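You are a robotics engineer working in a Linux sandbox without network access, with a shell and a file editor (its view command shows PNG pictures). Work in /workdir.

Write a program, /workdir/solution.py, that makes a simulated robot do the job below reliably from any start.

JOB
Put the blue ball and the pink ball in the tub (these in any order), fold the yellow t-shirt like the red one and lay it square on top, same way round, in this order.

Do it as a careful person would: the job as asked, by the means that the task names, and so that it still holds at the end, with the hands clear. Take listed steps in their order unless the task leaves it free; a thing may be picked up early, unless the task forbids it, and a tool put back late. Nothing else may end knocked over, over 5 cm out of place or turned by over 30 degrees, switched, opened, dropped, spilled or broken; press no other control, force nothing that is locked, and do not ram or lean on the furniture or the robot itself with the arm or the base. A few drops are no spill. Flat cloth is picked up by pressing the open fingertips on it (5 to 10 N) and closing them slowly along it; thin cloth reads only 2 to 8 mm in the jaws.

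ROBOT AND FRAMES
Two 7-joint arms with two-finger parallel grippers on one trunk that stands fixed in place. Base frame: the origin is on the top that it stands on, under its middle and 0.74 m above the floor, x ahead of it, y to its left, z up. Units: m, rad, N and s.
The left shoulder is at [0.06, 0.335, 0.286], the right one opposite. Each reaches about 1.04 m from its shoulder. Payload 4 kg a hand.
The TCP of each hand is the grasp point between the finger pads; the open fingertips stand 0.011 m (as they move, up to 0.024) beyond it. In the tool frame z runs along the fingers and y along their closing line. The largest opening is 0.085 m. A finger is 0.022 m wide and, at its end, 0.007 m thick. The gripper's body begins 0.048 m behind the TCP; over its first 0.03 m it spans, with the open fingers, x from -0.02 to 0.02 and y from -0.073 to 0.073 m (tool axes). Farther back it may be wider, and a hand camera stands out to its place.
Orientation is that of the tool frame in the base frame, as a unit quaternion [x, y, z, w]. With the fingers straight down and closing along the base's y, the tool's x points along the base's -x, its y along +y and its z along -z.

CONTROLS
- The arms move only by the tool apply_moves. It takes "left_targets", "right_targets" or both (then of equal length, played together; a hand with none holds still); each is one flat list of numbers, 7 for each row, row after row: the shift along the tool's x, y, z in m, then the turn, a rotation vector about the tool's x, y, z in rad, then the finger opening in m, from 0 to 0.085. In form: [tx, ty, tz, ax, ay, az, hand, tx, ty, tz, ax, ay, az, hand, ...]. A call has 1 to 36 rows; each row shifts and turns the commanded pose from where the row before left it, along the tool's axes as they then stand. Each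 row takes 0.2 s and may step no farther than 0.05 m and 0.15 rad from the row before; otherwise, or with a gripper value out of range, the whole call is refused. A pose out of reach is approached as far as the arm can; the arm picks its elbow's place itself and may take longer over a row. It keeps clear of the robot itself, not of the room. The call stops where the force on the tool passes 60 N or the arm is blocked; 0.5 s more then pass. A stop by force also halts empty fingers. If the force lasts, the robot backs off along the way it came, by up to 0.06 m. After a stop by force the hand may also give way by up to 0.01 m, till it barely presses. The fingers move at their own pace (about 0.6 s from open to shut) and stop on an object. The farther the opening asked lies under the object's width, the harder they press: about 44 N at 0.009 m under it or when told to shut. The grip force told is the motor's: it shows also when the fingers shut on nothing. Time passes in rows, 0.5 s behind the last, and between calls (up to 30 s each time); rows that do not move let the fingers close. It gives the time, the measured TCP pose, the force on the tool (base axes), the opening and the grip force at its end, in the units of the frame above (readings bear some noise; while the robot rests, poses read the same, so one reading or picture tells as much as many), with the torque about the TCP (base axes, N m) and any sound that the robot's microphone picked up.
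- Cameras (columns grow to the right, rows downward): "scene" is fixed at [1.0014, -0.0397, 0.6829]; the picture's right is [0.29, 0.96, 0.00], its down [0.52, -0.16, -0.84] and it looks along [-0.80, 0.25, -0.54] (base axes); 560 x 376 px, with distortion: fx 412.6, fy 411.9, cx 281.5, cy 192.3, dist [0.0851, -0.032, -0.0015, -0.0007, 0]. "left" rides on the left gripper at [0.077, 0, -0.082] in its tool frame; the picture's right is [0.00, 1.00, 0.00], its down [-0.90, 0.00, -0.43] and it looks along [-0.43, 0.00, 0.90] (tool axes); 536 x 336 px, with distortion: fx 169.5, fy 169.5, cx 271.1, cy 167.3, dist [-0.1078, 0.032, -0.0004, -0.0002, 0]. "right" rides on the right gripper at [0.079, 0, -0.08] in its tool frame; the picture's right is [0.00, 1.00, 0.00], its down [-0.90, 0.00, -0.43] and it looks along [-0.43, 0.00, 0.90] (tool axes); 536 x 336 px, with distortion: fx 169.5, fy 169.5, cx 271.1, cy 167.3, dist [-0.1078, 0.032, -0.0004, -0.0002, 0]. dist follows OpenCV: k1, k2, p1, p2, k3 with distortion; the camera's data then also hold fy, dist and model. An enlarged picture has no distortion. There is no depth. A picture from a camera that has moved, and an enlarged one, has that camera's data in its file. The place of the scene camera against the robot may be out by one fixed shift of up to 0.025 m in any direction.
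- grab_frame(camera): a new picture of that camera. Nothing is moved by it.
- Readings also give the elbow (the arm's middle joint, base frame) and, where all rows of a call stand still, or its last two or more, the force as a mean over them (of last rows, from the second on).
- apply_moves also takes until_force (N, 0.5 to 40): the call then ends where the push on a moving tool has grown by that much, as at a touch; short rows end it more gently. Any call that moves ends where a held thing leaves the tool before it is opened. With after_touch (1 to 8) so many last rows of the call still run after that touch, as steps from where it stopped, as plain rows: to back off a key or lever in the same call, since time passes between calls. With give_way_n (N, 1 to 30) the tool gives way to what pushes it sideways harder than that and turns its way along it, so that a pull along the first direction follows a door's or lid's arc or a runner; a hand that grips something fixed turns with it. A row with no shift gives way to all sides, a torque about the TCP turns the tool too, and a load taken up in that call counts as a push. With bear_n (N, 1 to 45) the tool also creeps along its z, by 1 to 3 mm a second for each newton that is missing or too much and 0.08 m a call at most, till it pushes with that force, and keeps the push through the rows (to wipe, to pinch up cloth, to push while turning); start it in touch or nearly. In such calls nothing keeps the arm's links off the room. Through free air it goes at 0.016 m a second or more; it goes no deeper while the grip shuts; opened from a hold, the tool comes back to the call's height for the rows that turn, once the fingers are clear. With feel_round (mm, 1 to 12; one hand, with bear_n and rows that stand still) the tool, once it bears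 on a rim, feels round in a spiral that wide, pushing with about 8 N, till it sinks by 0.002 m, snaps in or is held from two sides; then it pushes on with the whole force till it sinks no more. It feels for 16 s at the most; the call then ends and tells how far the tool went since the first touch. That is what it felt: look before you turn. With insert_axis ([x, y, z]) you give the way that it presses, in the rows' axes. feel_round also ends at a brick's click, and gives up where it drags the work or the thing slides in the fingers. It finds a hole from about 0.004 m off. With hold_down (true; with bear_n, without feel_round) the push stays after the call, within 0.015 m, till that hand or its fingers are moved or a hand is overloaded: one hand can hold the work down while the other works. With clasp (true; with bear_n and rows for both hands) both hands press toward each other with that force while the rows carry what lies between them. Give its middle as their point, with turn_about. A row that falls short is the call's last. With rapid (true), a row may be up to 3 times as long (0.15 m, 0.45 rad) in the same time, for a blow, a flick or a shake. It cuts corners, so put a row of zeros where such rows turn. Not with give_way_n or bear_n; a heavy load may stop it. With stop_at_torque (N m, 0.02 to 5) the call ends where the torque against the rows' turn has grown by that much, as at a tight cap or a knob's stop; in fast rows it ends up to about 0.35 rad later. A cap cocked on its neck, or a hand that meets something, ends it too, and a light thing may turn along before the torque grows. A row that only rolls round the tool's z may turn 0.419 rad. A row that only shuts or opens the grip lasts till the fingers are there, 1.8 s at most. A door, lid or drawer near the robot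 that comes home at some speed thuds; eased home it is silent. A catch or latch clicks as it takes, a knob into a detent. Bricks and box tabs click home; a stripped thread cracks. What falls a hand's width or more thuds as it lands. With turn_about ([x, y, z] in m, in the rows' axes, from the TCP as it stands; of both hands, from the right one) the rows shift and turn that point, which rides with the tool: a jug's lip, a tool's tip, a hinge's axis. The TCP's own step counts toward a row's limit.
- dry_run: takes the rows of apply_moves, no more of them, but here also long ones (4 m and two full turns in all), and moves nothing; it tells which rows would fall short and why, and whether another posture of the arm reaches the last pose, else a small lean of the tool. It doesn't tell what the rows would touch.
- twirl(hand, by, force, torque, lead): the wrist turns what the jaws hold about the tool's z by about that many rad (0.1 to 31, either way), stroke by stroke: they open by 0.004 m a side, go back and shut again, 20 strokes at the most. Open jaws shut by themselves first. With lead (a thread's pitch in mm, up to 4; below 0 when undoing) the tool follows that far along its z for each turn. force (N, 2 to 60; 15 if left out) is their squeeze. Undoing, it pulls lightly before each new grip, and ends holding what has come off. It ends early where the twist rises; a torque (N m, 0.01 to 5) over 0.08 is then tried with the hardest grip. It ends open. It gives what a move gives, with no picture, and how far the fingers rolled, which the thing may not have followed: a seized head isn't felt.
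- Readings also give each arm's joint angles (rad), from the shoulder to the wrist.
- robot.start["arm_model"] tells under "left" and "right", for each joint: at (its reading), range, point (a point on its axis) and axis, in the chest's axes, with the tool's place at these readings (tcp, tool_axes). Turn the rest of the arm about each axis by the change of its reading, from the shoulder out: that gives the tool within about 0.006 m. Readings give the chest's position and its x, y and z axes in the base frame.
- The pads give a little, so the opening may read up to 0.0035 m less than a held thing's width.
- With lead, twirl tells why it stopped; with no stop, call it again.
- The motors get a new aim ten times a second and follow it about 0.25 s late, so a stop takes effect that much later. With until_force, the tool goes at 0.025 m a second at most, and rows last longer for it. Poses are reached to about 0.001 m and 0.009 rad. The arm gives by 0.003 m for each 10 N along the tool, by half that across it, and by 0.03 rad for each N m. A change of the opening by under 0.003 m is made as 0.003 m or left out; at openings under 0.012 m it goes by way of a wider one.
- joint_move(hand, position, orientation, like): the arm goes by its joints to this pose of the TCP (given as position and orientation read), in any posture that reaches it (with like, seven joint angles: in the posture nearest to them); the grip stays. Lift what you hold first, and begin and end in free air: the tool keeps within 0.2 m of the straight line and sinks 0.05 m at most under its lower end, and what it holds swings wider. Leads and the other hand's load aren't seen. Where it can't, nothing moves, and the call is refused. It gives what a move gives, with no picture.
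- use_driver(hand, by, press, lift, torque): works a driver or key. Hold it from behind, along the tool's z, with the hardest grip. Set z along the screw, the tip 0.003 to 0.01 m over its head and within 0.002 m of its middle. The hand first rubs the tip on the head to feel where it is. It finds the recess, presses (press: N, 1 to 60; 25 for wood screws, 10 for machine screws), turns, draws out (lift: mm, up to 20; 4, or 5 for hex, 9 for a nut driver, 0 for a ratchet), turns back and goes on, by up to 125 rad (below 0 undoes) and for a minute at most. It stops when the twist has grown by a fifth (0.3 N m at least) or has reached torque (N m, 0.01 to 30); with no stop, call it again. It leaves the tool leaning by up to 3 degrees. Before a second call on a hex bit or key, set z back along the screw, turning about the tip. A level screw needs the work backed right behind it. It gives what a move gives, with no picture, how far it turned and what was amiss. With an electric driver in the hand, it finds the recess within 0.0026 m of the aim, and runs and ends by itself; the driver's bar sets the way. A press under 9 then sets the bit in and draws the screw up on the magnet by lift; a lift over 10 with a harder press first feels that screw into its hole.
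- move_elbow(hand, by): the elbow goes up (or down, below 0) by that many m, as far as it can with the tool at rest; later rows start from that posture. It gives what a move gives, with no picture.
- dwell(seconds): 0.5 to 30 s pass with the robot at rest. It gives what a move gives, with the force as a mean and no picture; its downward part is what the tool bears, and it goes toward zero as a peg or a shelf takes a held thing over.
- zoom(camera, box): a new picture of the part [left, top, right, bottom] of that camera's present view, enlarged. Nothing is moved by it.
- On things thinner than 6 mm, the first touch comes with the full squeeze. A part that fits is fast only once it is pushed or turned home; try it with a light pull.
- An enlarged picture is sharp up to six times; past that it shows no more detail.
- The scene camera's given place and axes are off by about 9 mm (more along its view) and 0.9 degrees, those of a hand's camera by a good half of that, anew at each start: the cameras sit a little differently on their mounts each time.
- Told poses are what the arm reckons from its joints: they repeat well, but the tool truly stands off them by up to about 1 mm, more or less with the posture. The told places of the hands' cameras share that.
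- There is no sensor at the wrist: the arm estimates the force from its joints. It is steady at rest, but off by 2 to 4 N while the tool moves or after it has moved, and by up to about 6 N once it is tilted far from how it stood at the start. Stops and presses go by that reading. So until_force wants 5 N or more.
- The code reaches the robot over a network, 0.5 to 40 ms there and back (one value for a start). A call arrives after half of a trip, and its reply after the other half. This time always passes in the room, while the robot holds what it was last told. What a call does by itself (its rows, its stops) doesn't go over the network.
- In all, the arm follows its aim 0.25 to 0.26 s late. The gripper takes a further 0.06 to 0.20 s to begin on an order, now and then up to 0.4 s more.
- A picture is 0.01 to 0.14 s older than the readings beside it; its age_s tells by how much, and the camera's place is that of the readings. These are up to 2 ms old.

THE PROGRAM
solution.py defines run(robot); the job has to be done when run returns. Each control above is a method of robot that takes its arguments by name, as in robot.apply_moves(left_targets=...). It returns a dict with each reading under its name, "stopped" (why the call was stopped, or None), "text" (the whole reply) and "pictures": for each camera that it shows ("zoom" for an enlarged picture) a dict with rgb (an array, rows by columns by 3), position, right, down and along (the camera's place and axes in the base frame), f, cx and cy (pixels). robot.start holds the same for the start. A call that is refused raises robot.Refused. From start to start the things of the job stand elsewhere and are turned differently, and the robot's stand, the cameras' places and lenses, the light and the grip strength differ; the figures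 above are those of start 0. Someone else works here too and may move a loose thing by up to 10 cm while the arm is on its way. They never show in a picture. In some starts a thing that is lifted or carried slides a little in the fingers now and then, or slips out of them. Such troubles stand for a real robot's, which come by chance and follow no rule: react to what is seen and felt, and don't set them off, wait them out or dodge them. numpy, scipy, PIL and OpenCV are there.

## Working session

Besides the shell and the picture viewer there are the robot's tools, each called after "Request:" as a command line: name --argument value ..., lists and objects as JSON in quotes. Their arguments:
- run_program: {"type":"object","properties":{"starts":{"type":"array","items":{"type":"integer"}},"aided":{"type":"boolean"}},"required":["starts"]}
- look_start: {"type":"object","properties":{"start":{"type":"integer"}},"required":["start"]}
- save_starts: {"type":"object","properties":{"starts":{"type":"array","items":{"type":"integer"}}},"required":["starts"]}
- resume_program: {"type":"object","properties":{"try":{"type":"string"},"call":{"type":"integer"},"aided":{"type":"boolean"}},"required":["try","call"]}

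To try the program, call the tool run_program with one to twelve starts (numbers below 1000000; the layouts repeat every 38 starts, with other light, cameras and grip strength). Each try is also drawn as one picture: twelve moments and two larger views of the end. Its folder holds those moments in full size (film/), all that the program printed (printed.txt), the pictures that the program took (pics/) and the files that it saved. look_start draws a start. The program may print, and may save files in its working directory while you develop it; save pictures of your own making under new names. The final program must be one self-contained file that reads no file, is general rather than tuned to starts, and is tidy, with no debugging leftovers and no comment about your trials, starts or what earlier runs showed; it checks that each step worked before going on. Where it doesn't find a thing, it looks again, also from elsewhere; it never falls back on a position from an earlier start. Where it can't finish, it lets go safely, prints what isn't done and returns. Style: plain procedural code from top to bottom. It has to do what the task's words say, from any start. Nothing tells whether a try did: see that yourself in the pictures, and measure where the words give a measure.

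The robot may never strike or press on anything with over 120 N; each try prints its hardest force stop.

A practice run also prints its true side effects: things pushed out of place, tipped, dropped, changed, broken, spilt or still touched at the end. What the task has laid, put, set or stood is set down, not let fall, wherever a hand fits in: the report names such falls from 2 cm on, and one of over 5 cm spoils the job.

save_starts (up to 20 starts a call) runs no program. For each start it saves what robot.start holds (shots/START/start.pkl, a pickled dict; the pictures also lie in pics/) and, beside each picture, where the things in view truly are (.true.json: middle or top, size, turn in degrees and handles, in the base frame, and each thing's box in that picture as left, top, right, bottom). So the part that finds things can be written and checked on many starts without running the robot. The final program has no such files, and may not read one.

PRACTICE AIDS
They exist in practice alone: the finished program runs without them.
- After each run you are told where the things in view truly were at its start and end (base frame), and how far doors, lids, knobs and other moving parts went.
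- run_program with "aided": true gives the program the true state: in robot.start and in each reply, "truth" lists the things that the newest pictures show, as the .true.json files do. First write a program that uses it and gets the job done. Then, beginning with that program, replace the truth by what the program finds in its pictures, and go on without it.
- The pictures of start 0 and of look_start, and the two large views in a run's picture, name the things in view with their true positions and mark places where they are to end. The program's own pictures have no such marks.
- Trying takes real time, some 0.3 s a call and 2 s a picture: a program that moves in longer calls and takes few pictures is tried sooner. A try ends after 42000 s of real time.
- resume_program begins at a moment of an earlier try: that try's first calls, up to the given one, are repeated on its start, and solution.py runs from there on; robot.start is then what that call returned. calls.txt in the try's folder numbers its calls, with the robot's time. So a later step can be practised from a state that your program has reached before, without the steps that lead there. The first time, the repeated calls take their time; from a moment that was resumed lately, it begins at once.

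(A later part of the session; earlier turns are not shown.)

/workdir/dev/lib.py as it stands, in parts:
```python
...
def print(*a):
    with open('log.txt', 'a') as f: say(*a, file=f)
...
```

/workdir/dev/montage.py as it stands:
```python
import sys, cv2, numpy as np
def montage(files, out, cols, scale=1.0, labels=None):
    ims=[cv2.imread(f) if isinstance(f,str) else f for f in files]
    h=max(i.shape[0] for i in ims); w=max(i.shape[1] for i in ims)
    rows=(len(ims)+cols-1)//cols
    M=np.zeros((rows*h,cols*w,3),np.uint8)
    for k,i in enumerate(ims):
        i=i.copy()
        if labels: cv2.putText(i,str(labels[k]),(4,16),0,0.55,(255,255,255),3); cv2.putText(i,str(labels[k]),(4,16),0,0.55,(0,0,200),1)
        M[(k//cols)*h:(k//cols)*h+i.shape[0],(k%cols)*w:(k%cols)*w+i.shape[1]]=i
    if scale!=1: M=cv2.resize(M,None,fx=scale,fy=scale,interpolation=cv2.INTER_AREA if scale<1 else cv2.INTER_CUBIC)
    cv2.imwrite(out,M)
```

View /workdir/view/a.png

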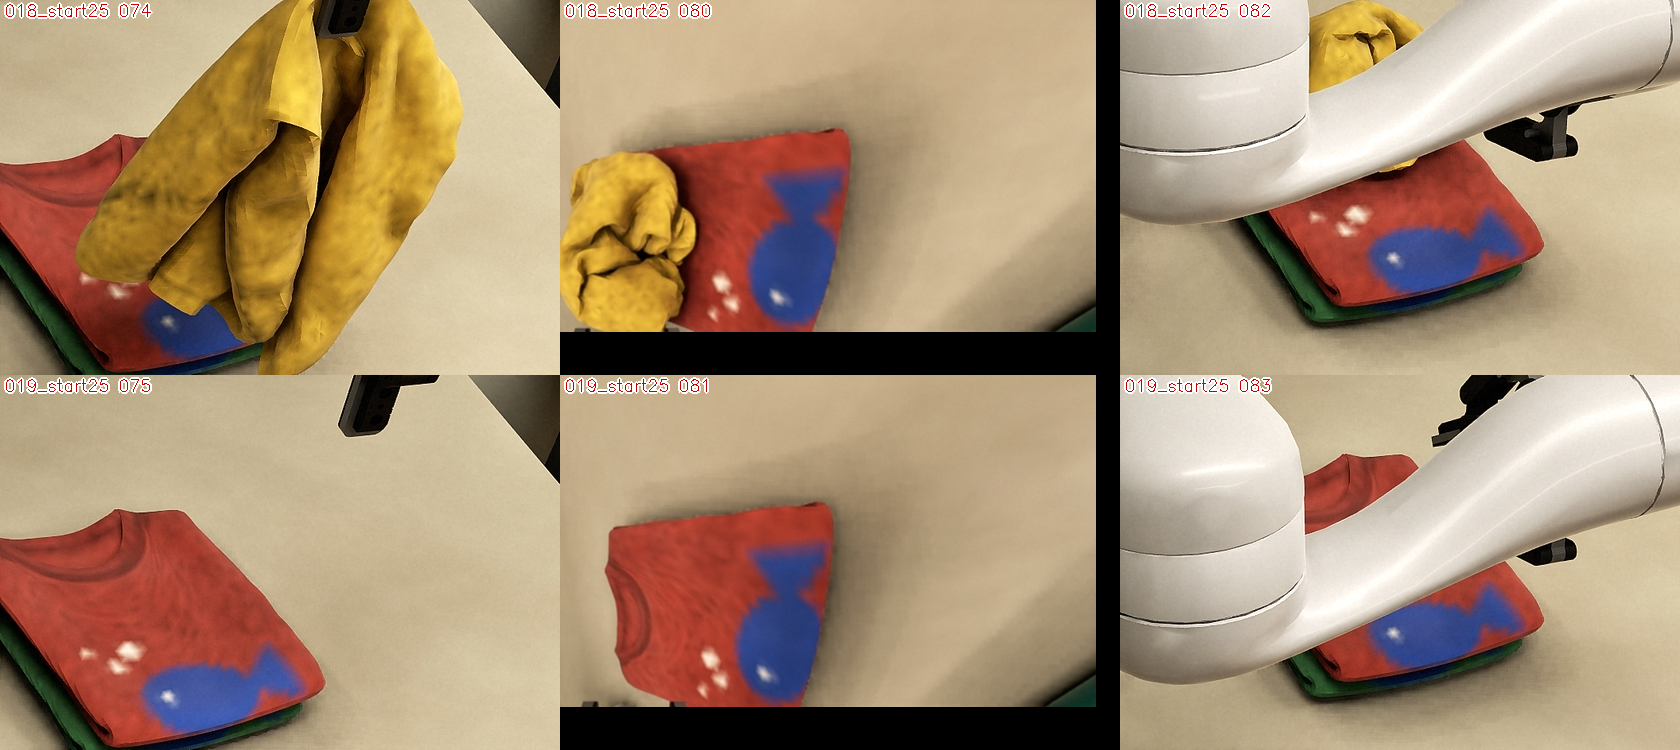

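```bash
cd /workdir; ls; ls dev; cat dev/core.py
```

```text
dev
pics
runs
shots
solution.py
start0
view
T.pkl
core.py
devlib.py
edges.py
fake.py
kin.py
last.py
lib.py
lock
mk.sh
montage.py
show.py
showm.py
top.py
tri.py
import cv2
import numpy as np
from scipy.optimize import least_squares, minimize
from scipy.spatial.transform import Rotation as Rot

HANDS = ('left', 'right')
SHOULDER = {'left': np.array([0.06, 0.335, 0.286]), 'right': np.array([0.06, -0.335, 0.286])}
UPPER_ARM, FOREARM, HAND, FINGERTIP = 0.421, 0.314, 0.334, 0.024
POLE = np.array([[0, 0, 0.03], [0.03, 0, 0.1]] + [[-0.23 * (z - 0.1), 0, z] for z in np.arange(0.16, 0.9, 0.06)])
OPEN = 0.085
UP = np.array([0.0, 0.0, 1.0])
S = {}


# ---------------------------------------------------------------- poses
# A pose is [x, y, z of the shut fingertips, yaw of the camera's side, lean along x, lean along y, opening].
# Angles are in degrees. A lean that is left out is chosen; any other value that is left out is kept.

def pose(p=None, z=None, yaw=None, lean=None, grip=None):
    q = np.full(7, np.nan)
    if p is not None:
        q[:len(p)] = p
    for part, value in ((2, z), (3, yaw), (slice(4, 6), lean), (6, grip)):
        if value is not None:
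            q[part] = value
    return q


def unit(degrees):
    return np.array([np.cos(np.radians(degrees)), np.sin(np.radians(degrees))])


def heading(v):
    return np.degrees(np.arctan2(v[1], v[0]))


def nearest(angle, to, period=360):
    return to + (angle - to + period / 2) % period - period / 2


def size(v):
    return np.linalg.norm(v, axis=-1)


def axes(q):
    q = np.asarray(q, float)
    zero = np.zeros_like(q[..., 3])
    lean = Rot.from_rotvec(np.stack([q[..., 5], -q[..., 4], zero], -1), degrees=True)
    yaw = Rot.from_rotvec(np.stack([zero, zero, q[..., 3]], -1), degrees=True)
    return (lean * yaw).as_matrix() * [1, -1, -1]


def measured(hand, yaw_near):
    turn = Rot.from_quat(S['reply'][hand + '_orientation']).as_matrix()
    along = turn[:, 2]
    flat = max(size(along[:2]), 1e-9)
    lean = along[:2] / flat * np.degrees(np.arctan2(flat, -along[2]))
    upright = Rot.from_rotvec([-lean[1], lean[0], 0], degrees=True).apply(turn[:, 0])
    tip = S['reply'][hand + '_position'] + FINGERTIP * along
    return np.array([*tip, nearest(heading(upright), yaw_near), *lean])


def outward(hand, p):
    return heading(np.array(p[:2]) - SHOULDER[hand][:2])


def begin(robot):
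    S['robot'], S['reply'] = robot, robot.start
    for hand in HANDS:
        roll = np.degrees(robot.start[hand + '_joint angles'][6]) * (1 if hand == 'right' else -1)
        width = robot.start[hand + '_grip_width']
        S[hand] = np.r_[measured(hand, outward(hand, robot.start[hand + '_position']) + roll), OPEN if width > 0.08 else 0 if width < 0.03 else width]


# ---------------------------------------------------------------- arms

def arm(hand, q):
    """Points along an arm in the poses q (elbow up), and how far each pose is from being an easy one."""
    turn, top, tip = axes(q), SHOULDER[hand], q[:, :3]
    along = turn[:, :, 2]
    wrist = tip - HAND * along
    reach = size(wrist - top)[:, None]
    line = (wrist - top) / reach
    lift = UP - line * line[:, 2:]
    part = np.minimum((UPPER_ARM ** 2 - FOREARM ** 2 + reach ** 2) / (2 * reach), UPPER_ARM)
    elbow = top + part * line + np.sqrt(UPPER_ARM ** 2 - part ** 2) * lift / (size(lift)[:, None] + 1e-9)
    forearm = np.einsum('nji,nj->ni', turn, wrist - elbow)
    bend = np.arctan2(size(forearm[:, :2]), forearm[:, 2])
    roll = nearest(heading(forearm.T), q[:, 3] - heading((wrist - top).T))
    camera = tip + turn @ [0.07, 0, -0.105]
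    points = [top - z * UP + 0 * tip for z in (0.24, 0.16, 0.08)] + [top + (elbow - top) * k / 5 for k in range(5)]
    points += [elbow + (wrist - elbow) * k / 4 for k in range(4)] + [wrist + along * 0.06 * k for k in range(5)] + [camera]
    points = np.stack(points, 1)
    own = size(points[:, 13:, None] - points[:, None, :5]).min((1, 2))
    pole = size(points[:, 8:, None] - POLE).min((1, 2))
    strain = np.stack([0.275 - reach[:, 0], reach[:, 0] - 0.70, (bend - 1.92) * 0.3, 0.13 - size((wrist - top)[:, :2]),
                       0.105 - own, 0.085 - pole, 0.045 - points[:, 12:, 2].min(1), (abs(roll) - 150) * 0.002, (0.3 - bend) * 0.1], 1)
    return points, np.maximum(strain, 0)


def strain(paths):
    (left, a), (right, b) = (arm(hand, paths[hand]) for hand in HANDS)
    gap = size(left[:, :, None] - right[:, None]).min(2)
    return np.c_[a, b, np.maximum(0.125 - gap, 0)]


def choose_leans(paths, free):
    """Fill in the free leans: smooth, small, within reach, and clear of the other arm and the pole."""
    leans = np.concatenate([paths[hand][:, 4:6] for hand in HANDS], 1)
    free = np.repeat(np.stack([free[hand] for hand in HANDS], 1), 2, 1)

    def trouble(values):
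        paths['left'][:, 4:6], paths['right'][:, 4:6] = values[:, :2], values[:, 2:]
        return ((strain(paths) * 400) ** 2).sum(1)

    def cost(x):
        leans[free] = x
        base = trouble(leans)
        slope = np.stack([(trouble(leans + nudge) - base) / 0.01 for nudge in np.eye(4) * 0.01], 1) + 2 * leans / 40 ** 2
        change = np.diff(leans, axis=0) / 5
        slope[1:] += 2 * change / 5
        slope[:-1] -= 2 * change / 5
        return base.sum() + (change ** 2).sum() + ((leans / 40) ** 2).sum(), slope[free]

    if free.any():
        leans[free] = minimize(cost, leans[free], jac=True, method='L-BFGS-B', options={'maxiter': 40}).x
    trouble(leans)


def plan(ways, step, rows):
    """Rows of poses for both hands through their waypoints."""
    count = len(next(iter(ways.values())))
    marks, fixed = {}, {}
    for hand in HANDS:
        marks[hand], fixed[hand] = [S[hand]], [True]
        for q in ways.get(hand, [S[hand]] * count):
            marks[hand].append(np.where(np.isnan(q), marks[hand][-1], q))
            fixed[hand].append(not np.isnan(q[4]))
    shifts = np.max([size(np.diff(marks[hand], axis=0)[:, :3]) for hand in HANDS], 0)
    turns = np.max([size(np.diff(marks[hand], axis=0)[:, 3:6]) for hand in HANDS], 0)
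    needed = np.maximum(np.ceil(np.maximum(shifts / step, turns / 12) - 1e-6), rows).astype(int)
    at = np.r_[0, np.cumsum(needed)]
    paths, free = {}, {}
    for hand in HANDS:
        paths[hand] = np.stack([np.interp(np.arange(at[-1] + 1), at, column) for column in np.transpose(marks[hand])], 1)
        free[hand] = np.interp(np.arange(at[-1] + 1), at, fixed[hand]) < 1
    choose_leans(paths, free)
    return paths


def rows_of(path):
    turn = axes(path)
    tcp = path[:, :3] - FINGERTIP * turn[:, :, 2]
    shift = np.einsum('nji,nj->ni', turn[:-1], np.diff(tcp, axis=0))
    twist = Rot.from_matrix(np.einsum('nji,njk->nik', turn[:-1], turn[1:])).as_rotvec()
    return np.c_[shift, twist, np.clip(path[1:, 6], 0, OPEN)]


def raise_elbow(hand):
    """The elbow drifts sideways as the wrist turns; bring it back up, where the planned clearances hold."""
    wanted = arm(hand, S[hand][None])[0][0, 8]
    if size(wanted - S['reply'][hand + '_elbow']) > 0.1:
        before = S['reply'] #DEV
        S['reply'] = S['robot'].move_elbow(hand=hand, by=float(max(wanted[2] - S['reply'][hand + '_elbow'][2], 0.01) + 0.01))
        log('   ELBOW', hand, np.round(before[hand + '_elbow'] - wanted, 2), np.round(S['reply'][hand + '_elbow'] - wanted, 2), round(S['reply']['time'] - before['time'], 1), np.round((measured(hand, S[hand][3]) - S[hand][:6])[:3], 4)) #DEV


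def move(left=None, right=None, step=0.045, rows=1, **options):
    """Take the hands through their waypoints; tells whether they got there."""
    ways = {hand: way if isinstance(way, list) else [way] for hand, way in zip(HANDS, (left, right)) if way is not None}
    for hand in ways:
        raise_elbow(hand)
    paths = plan(ways, np.array(step), np.array(rows))
    steps = [rows_of(paths[hand]) for hand in ways]
    parts = np.max([np.maximum(size(s[:, :3]) / 0.048, size(s[:, 3:6]) / 0.14) for s in steps], 0)
    at = np.r_[0, np.cumsum(np.maximum(np.ceil(parts), 1))]
    paths = {hand: np.stack([np.interp(np.arange(at[-1] + 1), at, column) for column in paths[hand].T], 1) for hand in ways}
    for first in range(0, int(at[-1]), 36):
        part = {hand: path[first:first + 37] for hand, path in paths.items()}
        S['reply'] = S['robot'].apply_moves(**{hand + '_targets': rows_of(path).ravel().tolist() for hand, path in part.items()}, **options)
        arrived = not S['reply']['stopped']
        note(part) #DEV
        for hand, path in part.items():
            now = measured(hand, path[-1, 3])
            arrived = arrived and size(now[:3] - path[-1, :3]) < 0.012 and size(now[3:] - path[-1, 3:6]) < 6
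        for hand, path in part.items():
            S[hand] = path[-1].copy()
            if not arrived:
                now = measured(hand, path[-1, 3])
                S[hand] = path[size(path[:, :3] - now[:3]).argmin()].copy()
                S[hand][:6] = measured(hand, S[hand][3])
        if not arrived:
            log('   SHORT') #DEV
            return False
    return True


# ---------------------------------------------------------------- cameras

def project(picture, points):
    d = np.asarray(points, float) - picture['position']
    depth = d @ picture['along']
    x, y = (d @ picture[axis] / np.maximum(depth, 1e-3) for axis in ('right', 'down'))
    if picture.get('dist') is not None:
        k1, k2, p1, p2 = picture['dist'][:4]
        r2 = np.minimum(x * x + y * y, 25)
        s = 1 + k1 * r2 + k2 * r2 * r2
        x, y = x * s + 2 * p1 * x * y + p2 * (r2 + 2 * x * x), y * s + p1 * (r2 + 2 * y * y) + 2 * p2 * x * y
    u = np.where(depth > 1e-3, picture['f'] * x + picture['cx'], -1e4)
    return np.stack([u, picture.get('fy', picture['f']) * y + picture['cy']], -1)


def rays(picture, pixels):
    matrix = np.array([[picture['f'], 0, picture['cx']], [0, picture.get('fy', picture['f']), picture['cy']], [0, 0, 1.0]])
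    lens = np.array(picture['dist'] if picture.get('dist') is not None else [0] * 5, float)
    flat = cv2.undistortPointsIter(np.array(pixels, float).reshape(-1, 1, 2), matrix, lens, None, None, (3, 40, 1e-6))[:, 0]
    d = flat @ [picture['right'], picture['down']] + picture['along']
    return d / size(d)[:, None]


def on_plane(picture, pixels, z):
    d = rays(picture, pixels)
    return picture['position'] + d * ((z - picture['position'][2]) / d[:, 2:])


def viewpoint(place, target, yaw):
    """The pose that puts the hand's camera at a place, looking at a target."""
    way = np.subtract(target, place) / size(np.subtract(target, place))
    lean = least_squares(lambda l: axes([0, 0, 0, yaw, *l]) @ [-0.43, 0, 0.903] - way, [0.0, 0.0]).x
    return pose(place - axes([0, 0, 0, yaw, *lean]) @ [0.078, 0, -0.081 - FINGERTIP], yaw=yaw, lean=lean)


def photo(camera):
    S['seen'] = S['robot'].grab_frame(camera=camera) #DEV
    return S['seen']['pictures'][camera] #DEV
    return S['robot'].grab_frame(camera=camera)['pictures'][camera]


def enlarged(camera, picture, points):
    pixels = project(picture, points)
    box = np.r_[np.maximum(pixels.min(0), 0), np.minimum(pixels.max(0), picture['rgb'].shape[1::-1])]
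    return S['robot'].zoom(camera=camera, box=[int(v) for v in box])['pictures']['zoom']


# ---------------------------------------------------------------- pinching cloth

def pinch_poses(spots, height=0.0):
    """Poses for pinches, given as hand: (place, wished yaw). The tool leans only about its closing line, so both fingertips touch."""
    swing, tilt = (grid.ravel() for grid in np.meshgrid(np.arange(-90, 91, 15.0), np.arange(-30, 46, 5.0)))
    best = {hand: np.r_[spots[hand][0][:2], 0, spots[hand][1], 0, 0, 0] if hand in spots else S[hand] for hand in HANDS}
    for hand in list(spots) * 2:
        options = {side: np.tile(best[side], (len(tilt), 1)) for side in HANDS}
        q = options[hand]
        q[:, 2], q[:, 3] = height + 0.011 * abs(np.sin(np.radians(tilt))), spots[hand][1] + swing
        q[:, 4:6] = (tilt * unit(q[:, 3])).T
        cost = ((strain(options) * 400) ** 2).sum(1) + (tilt / 30) ** 2 + (swing / 45) ** 2
        best[hand] = q[cost.argmin()]
    return {hand: best[hand] for hand in spots}, cost.min()


def pinch(spots, width=0.04, height=0.0):
    """Press the open fingertips on the cloth and shut them; gives the thickness in each hand."""
    ways = {}
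    for hand, q in pinch_poses(spots, height)[0].items():
        here = dict(p=q[:2], yaw=q[3], lean=q[4:6])
        ways[hand] = [pose(q[:2], 0.09, q[3], grip=width), pose(z=q[2] + 0.03, **here), pose(z=q[2] - 0.0005, **here),
                      pose(z=q[2] + 0.0005, grip=0, **here), pose(**here)]
    move(**ways, rows=[1, 2, 2, 1, 1])
    return {hand: S['reply'][hand + '_grip_width'] for hand in spots}
```

```bash
cd /workdir; cat dev/devlib.py; cat dev/mk.sh; cat /tmp/body.py; cat dev/fake.py; cat dev/top.py dev/show.py dev/last.py
```

```text
import time, pickle, os
def log(*a):
    with open('log.txt', 'a') as f: print(*a, file=f)

def note(part):
    r = S['reply']; n = len(next(iter(part.values())))
    full = {h: part.get(h, np.tile(S[h], (n, 1))) for h in HANDS}
    st = strain(full)
    log(f"[t={r['time']:.1f} n={n-1} real {time.time()-S.get('t0', time.time()):.0f}s strain {st.max():.3f}@{np.unravel_index(st.argmax(), st.shape)[1]}]", r['stopped'] or '')
    S['t0'] = time.time()
    for h, P in part.items():
        m = measured(h, P[-1, 3])
        log(f"     {h[0].upper()} {np.round(P[-1,:3],3).tolist()} yaw {P[-1,3]:.0f} lean {np.round(P[-1,4:6]).tolist()} err {np.round((m-P[-1,:6])[:3]*1000).tolist()} w={r[h+'_grip_width']} F={r[h+'_wrist_force']} q7={np.degrees(r[h+'_joint angles'][6])*(1 if h=='right' else -1):.0f} elb {np.round(r[h+'_elbow']-arm(h,P[-1:])[0][0,8],2).tolist()}")
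    extra = [l for l in r['text'].split('\n') if not l.startswith(('time', 'left_', 'right_', 'chest', 'left joints', 'right joints'))]
    if extra: log('   ', extra)

def variant(n, tag):
    for k in range(999):
        try:
            os.makedirs(f'/workdir/dev/lock/{tag}_{k}'); print('VARIANT', k % n); log('VARIANT', k % n); return k % n
        except FileExistsError: pass

def truth(name, r=None):
    return [t for t in (r or S['robot'].start)['truth'] if t['name'] == name and 'centre' in t][0]

def shirt(r=None):
    try: t = truth('yellow t-shirt', r or S['seen'])
    except (IndexError, KeyError): log('SHIRT not seen'); return
    log('SHIRT', t['centre'], t['own_corners'], 'neck', t['neck'], 'open', t['lies_open'], 'top', t['top_z'])
    return t

def overview(c, r=0.27, h='right', z=0.45, yaw=None):
    c = np.array([c[0], c[1], 0.0]); s = 1 if h == 'right' else -1
    move(**{h: viewpoint(c + [0, -0.05 * s, z], c, 90 * s if yaw is None else yaw)})
    p = photo(h); shirt()
    return enlarged(h, p, [c + [r, r, 0], c - [r, r, 0]])

def pair(c, z, ang, d):
    """left and right poses of a two-hand hold; ang is the heading from right to left"""
    return np.r_[np.array(c) + unit(ang) * d / 2, z], np.r_[np.array(c) - unit(ang) * d / 2, z]

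#!/bin/bash
cat /workdir/dev/core.py /workdir/dev/devlib.py - > /workdir/solution.py
def run(robot):
    begin(robot)
    v = variant(2, 'c')
    c, ax = np.array([0.127, 0.548]), unit(11); b = unit(101)
    move(right=pose([0.3, -0.35, 0.25]), left=pose([0.3, 0.1, 0.25], yaw=0))
    if v == 0:
        log(pinch({'left': ([0.252, -0.078], 0)}, 0.05))
        lift = [pose([0.252, -0.04, 0.1]), pose([0.252, 0.06, 0.22]), pose([0.27, 0.15, 0.31])]
    else:
        l = (0, 45)
        move(left=[pose([0.252, -0.12, 0.12], lean=l, grip=0.06), pose([0.252, -0.11, 0.0255], lean=l), pose([0.252, -0.035, 0.0255], lean=l), pose([0.252, -0.045, 0.012], lean=l, grip=0), pose(lean=l)], step=[0.045, 0.03, 0.015, 0.03, 0.03])
        photo('scene'); shirt()
        lift = [pose([0.252, -0.02, 0.1], lean=(0, 30)), pose([0.252, 0.06, 0.22], lean=(0, 10)), pose([0.27, 0.15, 0.31], lean=(0, 0))]
    move(left=lift + [pose([0.33, 0.3, 0.31], yaw=40), pose([0.27, 0.55, 0.31], yaw=90)], step=0.035)
    enlarged('scene', photo('scene'), [[0.3, 0.35, 0.38], [0.3, 0.75, 0.05]]); shirt()
    l = -ax * 45
    move(left=[pose(c - ax * 0.17, 0.31, yaw=101), pose(z=0.24), pose(c - ax * 0.09, 0.19), pose(c, 0.125), pose(c + ax * 0.06, 0.08, lean=l), pose(c + ax * (0.097, 0.08)[v], 0.06, lean=l)], step=0.03)
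    move(left=[pose(grip=0.035, lean=l), pose(lean=l), pose(c + ax * 0.14, 0.08, lean=l), pose(z=0.2), viewpoint([c[0] + 0.03, c[1], 0.42], [c[0] - 0.09, c[1], 0], 11)])
    enlarged('left', photo('left'), [[c[0] + 0.16, c[1] + 0.2, 0.04], [c[0] - 0.16, c[1] - 0.2, 0.04]]); shirt()
    enlarged('scene', photo('scene'), [[c[0], c[1] - 0.2, 0.15], [c[0] + 0.1, c[1] + 0.2, 0.0]])
"""runs solution.py on a perfect kinematic robot, printing the planner's log"""
import sys, pickle, os, numpy as np, importlib.util, time
from scipy.spatial.transform import Rotation as Rot
class Fake:
    class Refused(Exception): pass
    def __init__(s, k, over={}):
        s.start = pickle.load(open(f'/workdir/shots/{k}/start.pkl', 'rb')); s.start.update(over); s.r = dict(s.start); s.r['text'] = 'time'
    def apply_moves(s, **kw):
        s.r = dict(s.r)
        for h in ('left', 'right'):
            if h + '_targets' not in kw: continue
            rows = np.reshape(kw[h + '_targets'], (-1, 7)); p = np.array(s.r[h + '_position']); R = Rot.from_quat(s.r[h + '_orientation'])
            assert len(rows) <= 36
            for w in rows:
                assert np.linalg.norm(w[:3]) <= 0.05 and np.linalg.norm(w[3:6]) <= 0.15, w
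                p = p + R.apply(w[:3]); R = R * Rot.from_rotvec(w[3:6])
            s.r[h + '_position'] = p; s.r[h + '_orientation'] = R.as_quat(); s.r[h + '_grip_width'] = max(rows[-1, 6], 0.004)
        s.r['time'] += 0.2 * len(rows) + 0.5
        return s.r
    def grab_frame(s, camera): return s.start
    def zoom(s, camera, box): return {'pictures': {'zoom': s.start['pictures'][camera]}}
    def move_elbow(s, hand, by): return s.r
    def dwell(s, seconds): return s.r
if __name__ == '__main__':
    os.chdir('/tmp'); open('log.txt', 'w').close()
    spec = importlib.util.spec_from_file_location('sol', '/workdir/solution.py'); m = importlib.util.module_from_spec(spec); spec.loader.exec_module(m)
    m.variant = lambda n, tag: int(sys.argv[2]) if len(sys.argv) > 2 else 0
    t0 = time.time(); m.run(Fake(int(sys.argv[1]))); 
    import re
    print(re.sub(r' err .*|   ELBOW.*\n', '', open('log.txt').read())); print('cpu', time.time() - t0)
import sys, json, glob; sys.path.insert(0,'/workdir/dev')
from core import *
from montage import *
def loadpic(f):
    j = json.load(open(f[:-4] + '.json')); j = {k: (np.array(v) if isinstance(v, list) else v) for k, v in j.items()}
    j['rgb'] = cv2.imread(f)[..., ::-1].copy(); return j
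def topview(pic, x0,x1,y0,y1,res,z=0):
    xs=np.arange(x0,x1,res); ys=np.arange(y0,y1,res)
    X,Y=np.meshgrid(xs,ys,indexing='ij')
    uv=project(pic,np.stack([X,Y,np.full_like(X,z)],-1)).astype(np.float32)
    return cv2.remap(pic['rgb'],uv[...,0],uv[...,1],cv2.INTER_LINEAR)[...,::-1].copy()
def grid(im,x0,x1,y0,y1,res,d=0.1):
    o=im.copy()
    for x in np.arange(np.ceil(x0/d-1e-6)*d,x1,d):
        r=int(round((x-x0)/res)); cv2.line(o,(0,r),(im.shape[1],r),(255,0,0) if abs(x)>1e-6 else (0,0,255),1)
    for y in np.arange(np.ceil(y0/d-1e-6)*d,y1,d):
        r=int(round((y-y0)/res)); cv2.line(o,(r,0),(r,im.shape[0]),(255,0,0) if abs(y)>1e-6 else (0,0,255),1)
    return cv2.addWeighted(o,0.35,im,0.65,0)
if __name__ == '__main__':
    # top.py RUN pattern from z x0 x1 y0 y1
    a = sys.argv[1:] + [None] * 9
    d = sorted(glob.glob('/workdir/runs/*'))[-1] if a[0] == '-' else glob.glob('/workdir/runs/%s*' % a[0])[0]
    fs = [f for f in sorted(glob.glob(d + '/pics/*%s*.png' % a[1])) if int(f.split('/')[-1][:3]) >= int(a[2] or 0)]
    box = [float(v) for v in a[4:8]] if a[4] else [0.0, 0.55, -0.3, 0.3]
    montage([grid(topview(loadpic(f), *box, 0.001, float(a[3] or 0.003)), *box, 0.001) for f in fs], '/workdir/view/a.png', 3, 1, [f.split('/')[-1] for f in fs])
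import sys,glob,os; sys.path.insert(0,'/workdir/dev')
from montage import *
# show.py RUN [cols] [scale] [from] [to] [pattern]
a=sys.argv[1:]+[None]*6
d=sorted(glob.glob('/workdir/runs/*'))[-1] if a[0] in (None,'-') else glob.glob('/workdir/runs/%s_*'%a[0])[0]
fs=sorted(glob.glob(d+'/pics/*%s*.png'%(a[5] or '')),key=lambda f:int(os.path.basename(f).split('_')[0]))
lo=int(a[3] or 1); hi=int(a[4] or 9999)
fs=[f for f in fs if lo<=int(os.path.basename(f).split('_')[0])<=hi]
montage(fs,'/workdir/view/a.png',int(a[1] or 3),float(a[2] or 1),[os.path.basename(f)[:-4] for f in fs]); print(d,len(fs))
import sys,glob,os; sys.path.insert(0,'/workdir/dev')
from montage import *
# last.py NRUNS NPICS scale pattern : the last pictures of the last runs, one row each
a=sys.argv[1:]+[None]*4; n=int(a[1]); ims=[]; L=[]
for d in sorted(glob.glob('/workdir/runs/*'))[-int(a[0]):]:
    fs=sorted(glob.glob(d+'/pics/*%s*.png'%(a[3] or 'zoom')),key=lambda f:int(os.path.basename(f).split('_')[0]))[-n:]
    ims+=fs+[np.zeros((10,10,3),np.uint8)]*(n-len(fs)); L+=[d.split('/')[-1]+' '+f.split('/')[-1][:3] for f in fs]+['']*(n-len(fs))
montage(ims,'/workdir/view/a.png',n,float(a[2] or 1),L)
```

View /workdir/start0/pics/000_scene.png

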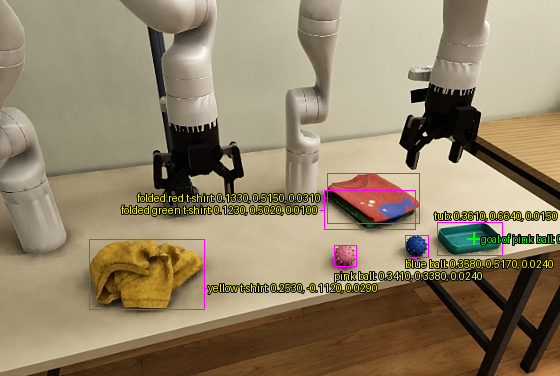

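```bash
cd /workdir; python3 - <<'E'
import pickle, numpy as np
T=pickle.load(open('dev/T.pkl','rb'))
for k in range(38):
    t=T[k]
    print(k, {n:(np.round(v['centre'][:2],2).tolist(), round(v.get('yaw',0))) for n,v in t.items() if n in('tub','red t-shirt','yellow t-shirt','blue ball','pink ball') or 'tub' in n})
print(T[0].keys())
E
cat shots/0/pics/*scene*.true.json | head -150
```

```text
0 {'blue ball': ([0.36, 0.52], 163), 'pink ball': ([0.34, 0.34], 61), 'yellow t-shirt': ([0.25, -0.11], 0), 'tub': ([0.36, 0.66], 86)}
1 {'blue ball': ([0.38, 0.57], 170), 'pink ball': ([0.4, 0.39], -47), 'yellow t-shirt': ([0.23, -0.06], 0), 'tub': ([0.32, 0.73], 67)}
2 {'blue ball': ([0.22, 0.53], -43), 'pink ball': ([0.26, 0.34], 57), 'yellow t-shirt': ([0.18, -0.09], 0), 'tub': ([0.24, 0.67], 100)}
3 {'blue ball': ([0.34, 0.37], -53), 'pink ball': ([0.28, 0.61], -19), 'yellow t-shirt': ([0.24, -0.0], 0), 'tub': ([0.35, 0.75], 86)}
4 {'blue ball': ([0.39, 0.31], 157), 'pink ball': ([0.32, 0.45], 32), 'yellow t-shirt': ([0.2, -0.04], 0), 'tub': ([0.37, 0.72], 96)}
5 {'blue ball': ([0.29, 0.57], 117), 'pink ball': ([0.31, 0.38], 33), 'yellow t-shirt': ([0.15, -0.09], 0)}
6 {'blue ball': ([0.41, 0.44], 17), 'pink ball': ([0.29, 0.31], -44), 'yellow t-shirt': ([0.26, -0.05], 0), 'tub': ([0.42, 0.65], -97)}
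7 {'blue ball': ([0.23, 0.25], -165), 'pink ball': ([0.25, 0.34], -127), 'yellow t-shirt': ([0.19, -0.16], 0), 'tub': ([0.29, 0.57], 95)}
8 {'blue ball': ([0.4, 0.61], 82), 'pink ball': ([0.41, 0.34], -4), 'yellow t-shirt': ([0.3, -0.08], 0), 'tub': ([0.33, 0.75], 85)}
9 {'blue ball': ([0.28, 0.33], 168), 'pink ball': ([0.44, 0.41], 171), 'yellow t-shirt': ([0.21, -0.07], 0), 'tub': ([0.36, 0.7], 58)}
10 {'blue ball': ([0.25, 0.53], 107), 'pink ball': ([0.25, 0.26], -145), 'yellow t-shirt': ([0.12, -0.13], 0), 'tub': ([0.23, 0.68], 95)}
11 {'blue ball': ([0.4, 0.59], 148), 'pink ball': ([0.26, 0.38], -97), 'yellow t-shirt': ([0.21, 0.0], 0), 'tub': ([0.35, 0.73], 76)}
12 {'blue ball': ([0.37, 0.54], -11), 'pink ball': ([0.35, 0.33], 6), 'yellow t-shirt': ([0.22, -0.03], 0), 'tub': ([0.34, 0.72], 81)}
13 {'blue ball': ([0.42, 0.56], 89), 'pink ball': ([0.4, 0.39], 56), 'yellow t-shirt': ([0.3, -0.07], 0), 'tub': ([0.4, 0.69], 92)}
14 {'blue ball': ([0.33, 0.38], 15), 'pink ball': ([0.32, 0.49], 77), 'yellow t-shirt': ([0.3, -0.08], 0), 'tub': ([0.32, 0.7], 126)}
15 {'blue ball': ([0.37, 0.48], -143), 'pink ball': ([0.28, 0.39], -92), 'yellow t-shirt': ([0.23, -0.16], 0), 'tub': ([0.35, 0.61], 92)}
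16 {'blue ball': ([0.28, 0.29], -165), 'pink ball': ([0.37, 0.43], -128), 'yellow t-shirt': ([0.21, -0.12], 0), 'tub': ([0.34, 0.59], 108)}
17 {'blue ball': ([0.38, 0.55], 69), 'pink ball': ([0.38, 0.3], -173), 'yellow t-shirt': ([0.29, -0.04], 0), 'tub': ([0.33, 0.72], 90)}
18 {'blue ball': ([0.34, 0.29], 129), 'pink ball': ([0.4, 0.44], 1), 'yellow t-shirt': ([0.3, -0.02], 0), 'tub': ([0.38, 0.71], 94)}
19 {'blue ball': ([0.4, -0.63], -19), 'pink ball': ([0.36, -0.46], -41), 'yellow t-shirt': ([0.1, -0.16], 0), 'tub': ([0.54, -0.77], -20)}
20 {'blue ball': ([0.34, 0.25], 116), 'pink ball': ([0.32, 0.36], -49), 'yellow t-shirt': ([0.29, -0.15], 0), 'tub': ([0.32, 0.62], 96)}
21 {'blue ball': ([0.29, 0.58], 58), 'pink ball': ([0.28, 0.34], -57), 'yellow t-shirt': ([0.2, -0.09], 0), 'tub': ([0.28, 0.7], -119)}
22 {'blue ball': ([0.32, 0.28], 87), 'pink ball': ([0.28, 0.42], 157), 'yellow t-shirt': ([0.25, -0.19], 0), 'tub': ([0.32, 0.61], 116)}
23 {'blue ball': ([0.34, 0.44], -92), 'pink ball': ([0.31, 0.24], 93), 'yellow t-shirt': ([0.22, -0.1], 0), 'tub': ([0.34, 0.57], 72)}
24 {'blue ball': ([0.31, 0.49], 176), 'pink ball': ([0.32, 0.64], -91), 'yellow t-shirt': ([0.21, 0.04], 0), 'tub': ([0.34, 0.77], 93)}
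25 {'blue ball': ([0.31, 0.33], 6), 'pink ball': ([0.34, 0.22], -5), 'yellow t-shirt': ([0.28, -0.1], 0), 'tub': ([0.38, 0.58], 82)}
26 {'blue ball': ([0.28, 0.56], 82), 'pink ball': ([0.22, 0.29], -51), 'yellow t-shirt': ([0.27, -0.09], 0), 'tub': ([0.32, 0.7], 98)}
27 {'blue ball': ([0.33, 0.32], -11), 'pink ball': ([0.24, 0.36], -53), 'yellow t-shirt': ([0.29, -0.06], 0), 'tub': ([0.36, 0.64], -84)}
28 {'blue ball': ([0.28, 0.36], -95), 'pink ball': ([0.32, 0.29], -5), 'yellow t-shirt': ([0.21, -0.14], 0), 'tub': ([0.37, 0.57], 118)}
29 {'blue ball': ([0.29, 0.27], -17), 'pink ball': ([0.28, 0.36], 39), 'yellow t-shirt': ([0.22, -0.1], 0), 'tub': ([0.4, 0.54], 92)}
30 {'blue ball': ([0.36, 0.32], 120), 'pink ball': ([0.36, 0.47], -103), 'yellow t-shirt': ([0.2, -0.11], 0), 'tub': ([0.3, 0.6], 91)}
31 {'blue ball': ([0.32, 0.26], 129), 'pink ball': ([0.34, 0.39], 37), 'yellow t-shirt': ([0.27, -0.17], 0), 'tub': ([0.37, 0.59], 120)}
32 {'blue ball': ([0.34, 0.42], 72), 'pink ball': ([0.25, 0.33], 33), 'yellow t-shirt': ([0.24, -0.1], 0), 'tub': ([0.37, 0.56], 77)}
33 {'blue ball': ([0.36, 0.56], 84), 'pink ball': ([0.38, 0.36], 108), 'yellow t-shirt': ([0.21, -0.06], 0), 'tub': ([0.4, 0.7], 91)}
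34 {'blue ball': ([0.32, 0.35], -142), 'pink ball': ([0.43, 0.54], 148), 'yellow t-shirt': ([0.26, -0.12], 0), 'tub': ([0.35, 0.73], 65)}
35 {'blue ball': ([0.41, 0.5], 104), 'pink ball': ([0.34, 0.3], -96), 'yellow t-shirt': ([0.3, -0.09], 0), 'tub': ([0.36, 0.72], 110)}
36 {'blue ball': ([0.35, 0.34], 165), 'pink ball': ([0.41, 0.45], -108), 'yellow t-shirt': ([0.28, -0.22], 0), 'tub': ([0.41, 0.59], 84)}
37 {'blue ball': ([0.3, 0.13], 138), 'pink ball': ([0.3, 0.26], -48), 'yellow t-shirt': ([0.26, -0.23], 0), 'tub': ([0.24, 0.48], 96)}
dict_keys(['blue ball', 'pink ball', 'yellow t-shirt', 'tub', 'folded red t-shirt', 'folded green t-shirt'])
{"time_s": 0.0, "things": [{"name": "blue ball", "centre": [0.358, 0.517, 0.024], "size": [0.051, 0.051, 0.048], "yaw": 163.0, "tilt": 0, "foot_top_z": [0.0, 0.048], "box": [405, 235, 428, 257]}, {"name": "tub", "top": [0.361, 0.664, 0.004], "size": [0.129, 0.068], "yaw": 86.0}, {"name": "pink ball", "centre": [0.341, 0.338, 0.024], "size": [0.051, 0.051, 0.048], "yaw": 61.0, "tilt": 0, "foot_top_z": [0.0, 0.048], "box": [334, 245, 356, 266]}, {"name": "yellow t-shirt", "centre": [0.253, -0.112, 0.029], "corners": [[0.364, -0.07, 0.004], [0.238, 0.024, 0.002], [0.138, -0.104, 0.01], [0.242, -0.212, 0.031]], "top_z": 0.097, "own_corners": [[0.327, -0.099, 0.002], [0.299, -0.085, 0.001], [0.194, -0.132, 0.001], [0.349, -0.065, 0.002]], "lies_open": 0.23, "neck": [0.314, -0.146, 0.036], "box": [89, 239, 204, 309]}, {"name": "tub", "centre": [0.361, 0.664, 0.015], "size": [0.135, 0.074, 0.03], "yaw": 86.0, "tilt": 0, "foot_top_z": [0.0, 0.03], "box": [437, 222, 502, 255]}, {"name": "folded red t-shirt", "centre": [0.133, 0.515, 0.031], "size": [0.189, 0.229, 0.021], "yaw": 104.0, "tilt": 0, "foot_top_z": [0.021, 0.042], "box": [327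, 173, 419, 223]}, {"name": "folded green t-shirt", "centre": [0.123, 0.502, 0.01], "size": [0.189, 0.229, 0.021], "yaw": 101.0, "tilt": 0, "foot_top_z": [-0.002, 0.022], "box": [324, 190, 415, 229]}]}
```

```bash
cd /workdir; python3 - <<'E'
import pickle, numpy as np, cv2, sys
sys.path.insert(0,'dev')
from montage import *
T=pickle.load(open('dev/T.pkl','rb'))
edge={k:0.47 for k in range(38)}
for k in (0,23,24,26,27,30,37): edge[k]=0.415
for k in (5,7,21): edge[k]=0.37
for k in (2,10): edge[k]=0.32
ims=[];L=[]
def px(p): return (int((p[1]-0.1)*300), int((p[0]+0.2)*300))
for k in range(38):
    if k==19: continue
    t=T[k]; im=np.full((230,240,3),255,np.uint8)
    cv2.circle(im,px((0.06,0.335)),int(0.046*300),(0,0,0),-1)
    cv2.line(im,px((edge[k],0)),px((edge[k],1)),(0,0,0),1)
    for n,c in (('folded green t-shirt',(0,160,0)),('folded red t-shirt',(0,0,255)),('tub',(160,160,0))):
        if n in t:
            v=t[n]; a=np.radians(v['yaw']); u=np.array([np.cos(a),np.sin(a)]); w=np.array([-u[1],u[0]]); s=v['size']
            P=[np.array(v['centre'][:2])+i*u*s[0]/2+j*w*s[1]/2 for i,j in((1,1),(1,-1),(-1,-1),(-1,1))]
            cv2.polylines(im,[np.array([px(p) for p in P])],True,c,1)
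    r=t.get('folded red t-shirt')
    ims.append(im); L.append(f"{k} "+(f"{r['centre'][0]:.2f} {r['centre'][1]:.2f} {r['yaw']:.0f}" if r else ''))
montage(ims,'view/a.png',8,1,L)
E
```

```text
(no output)
```

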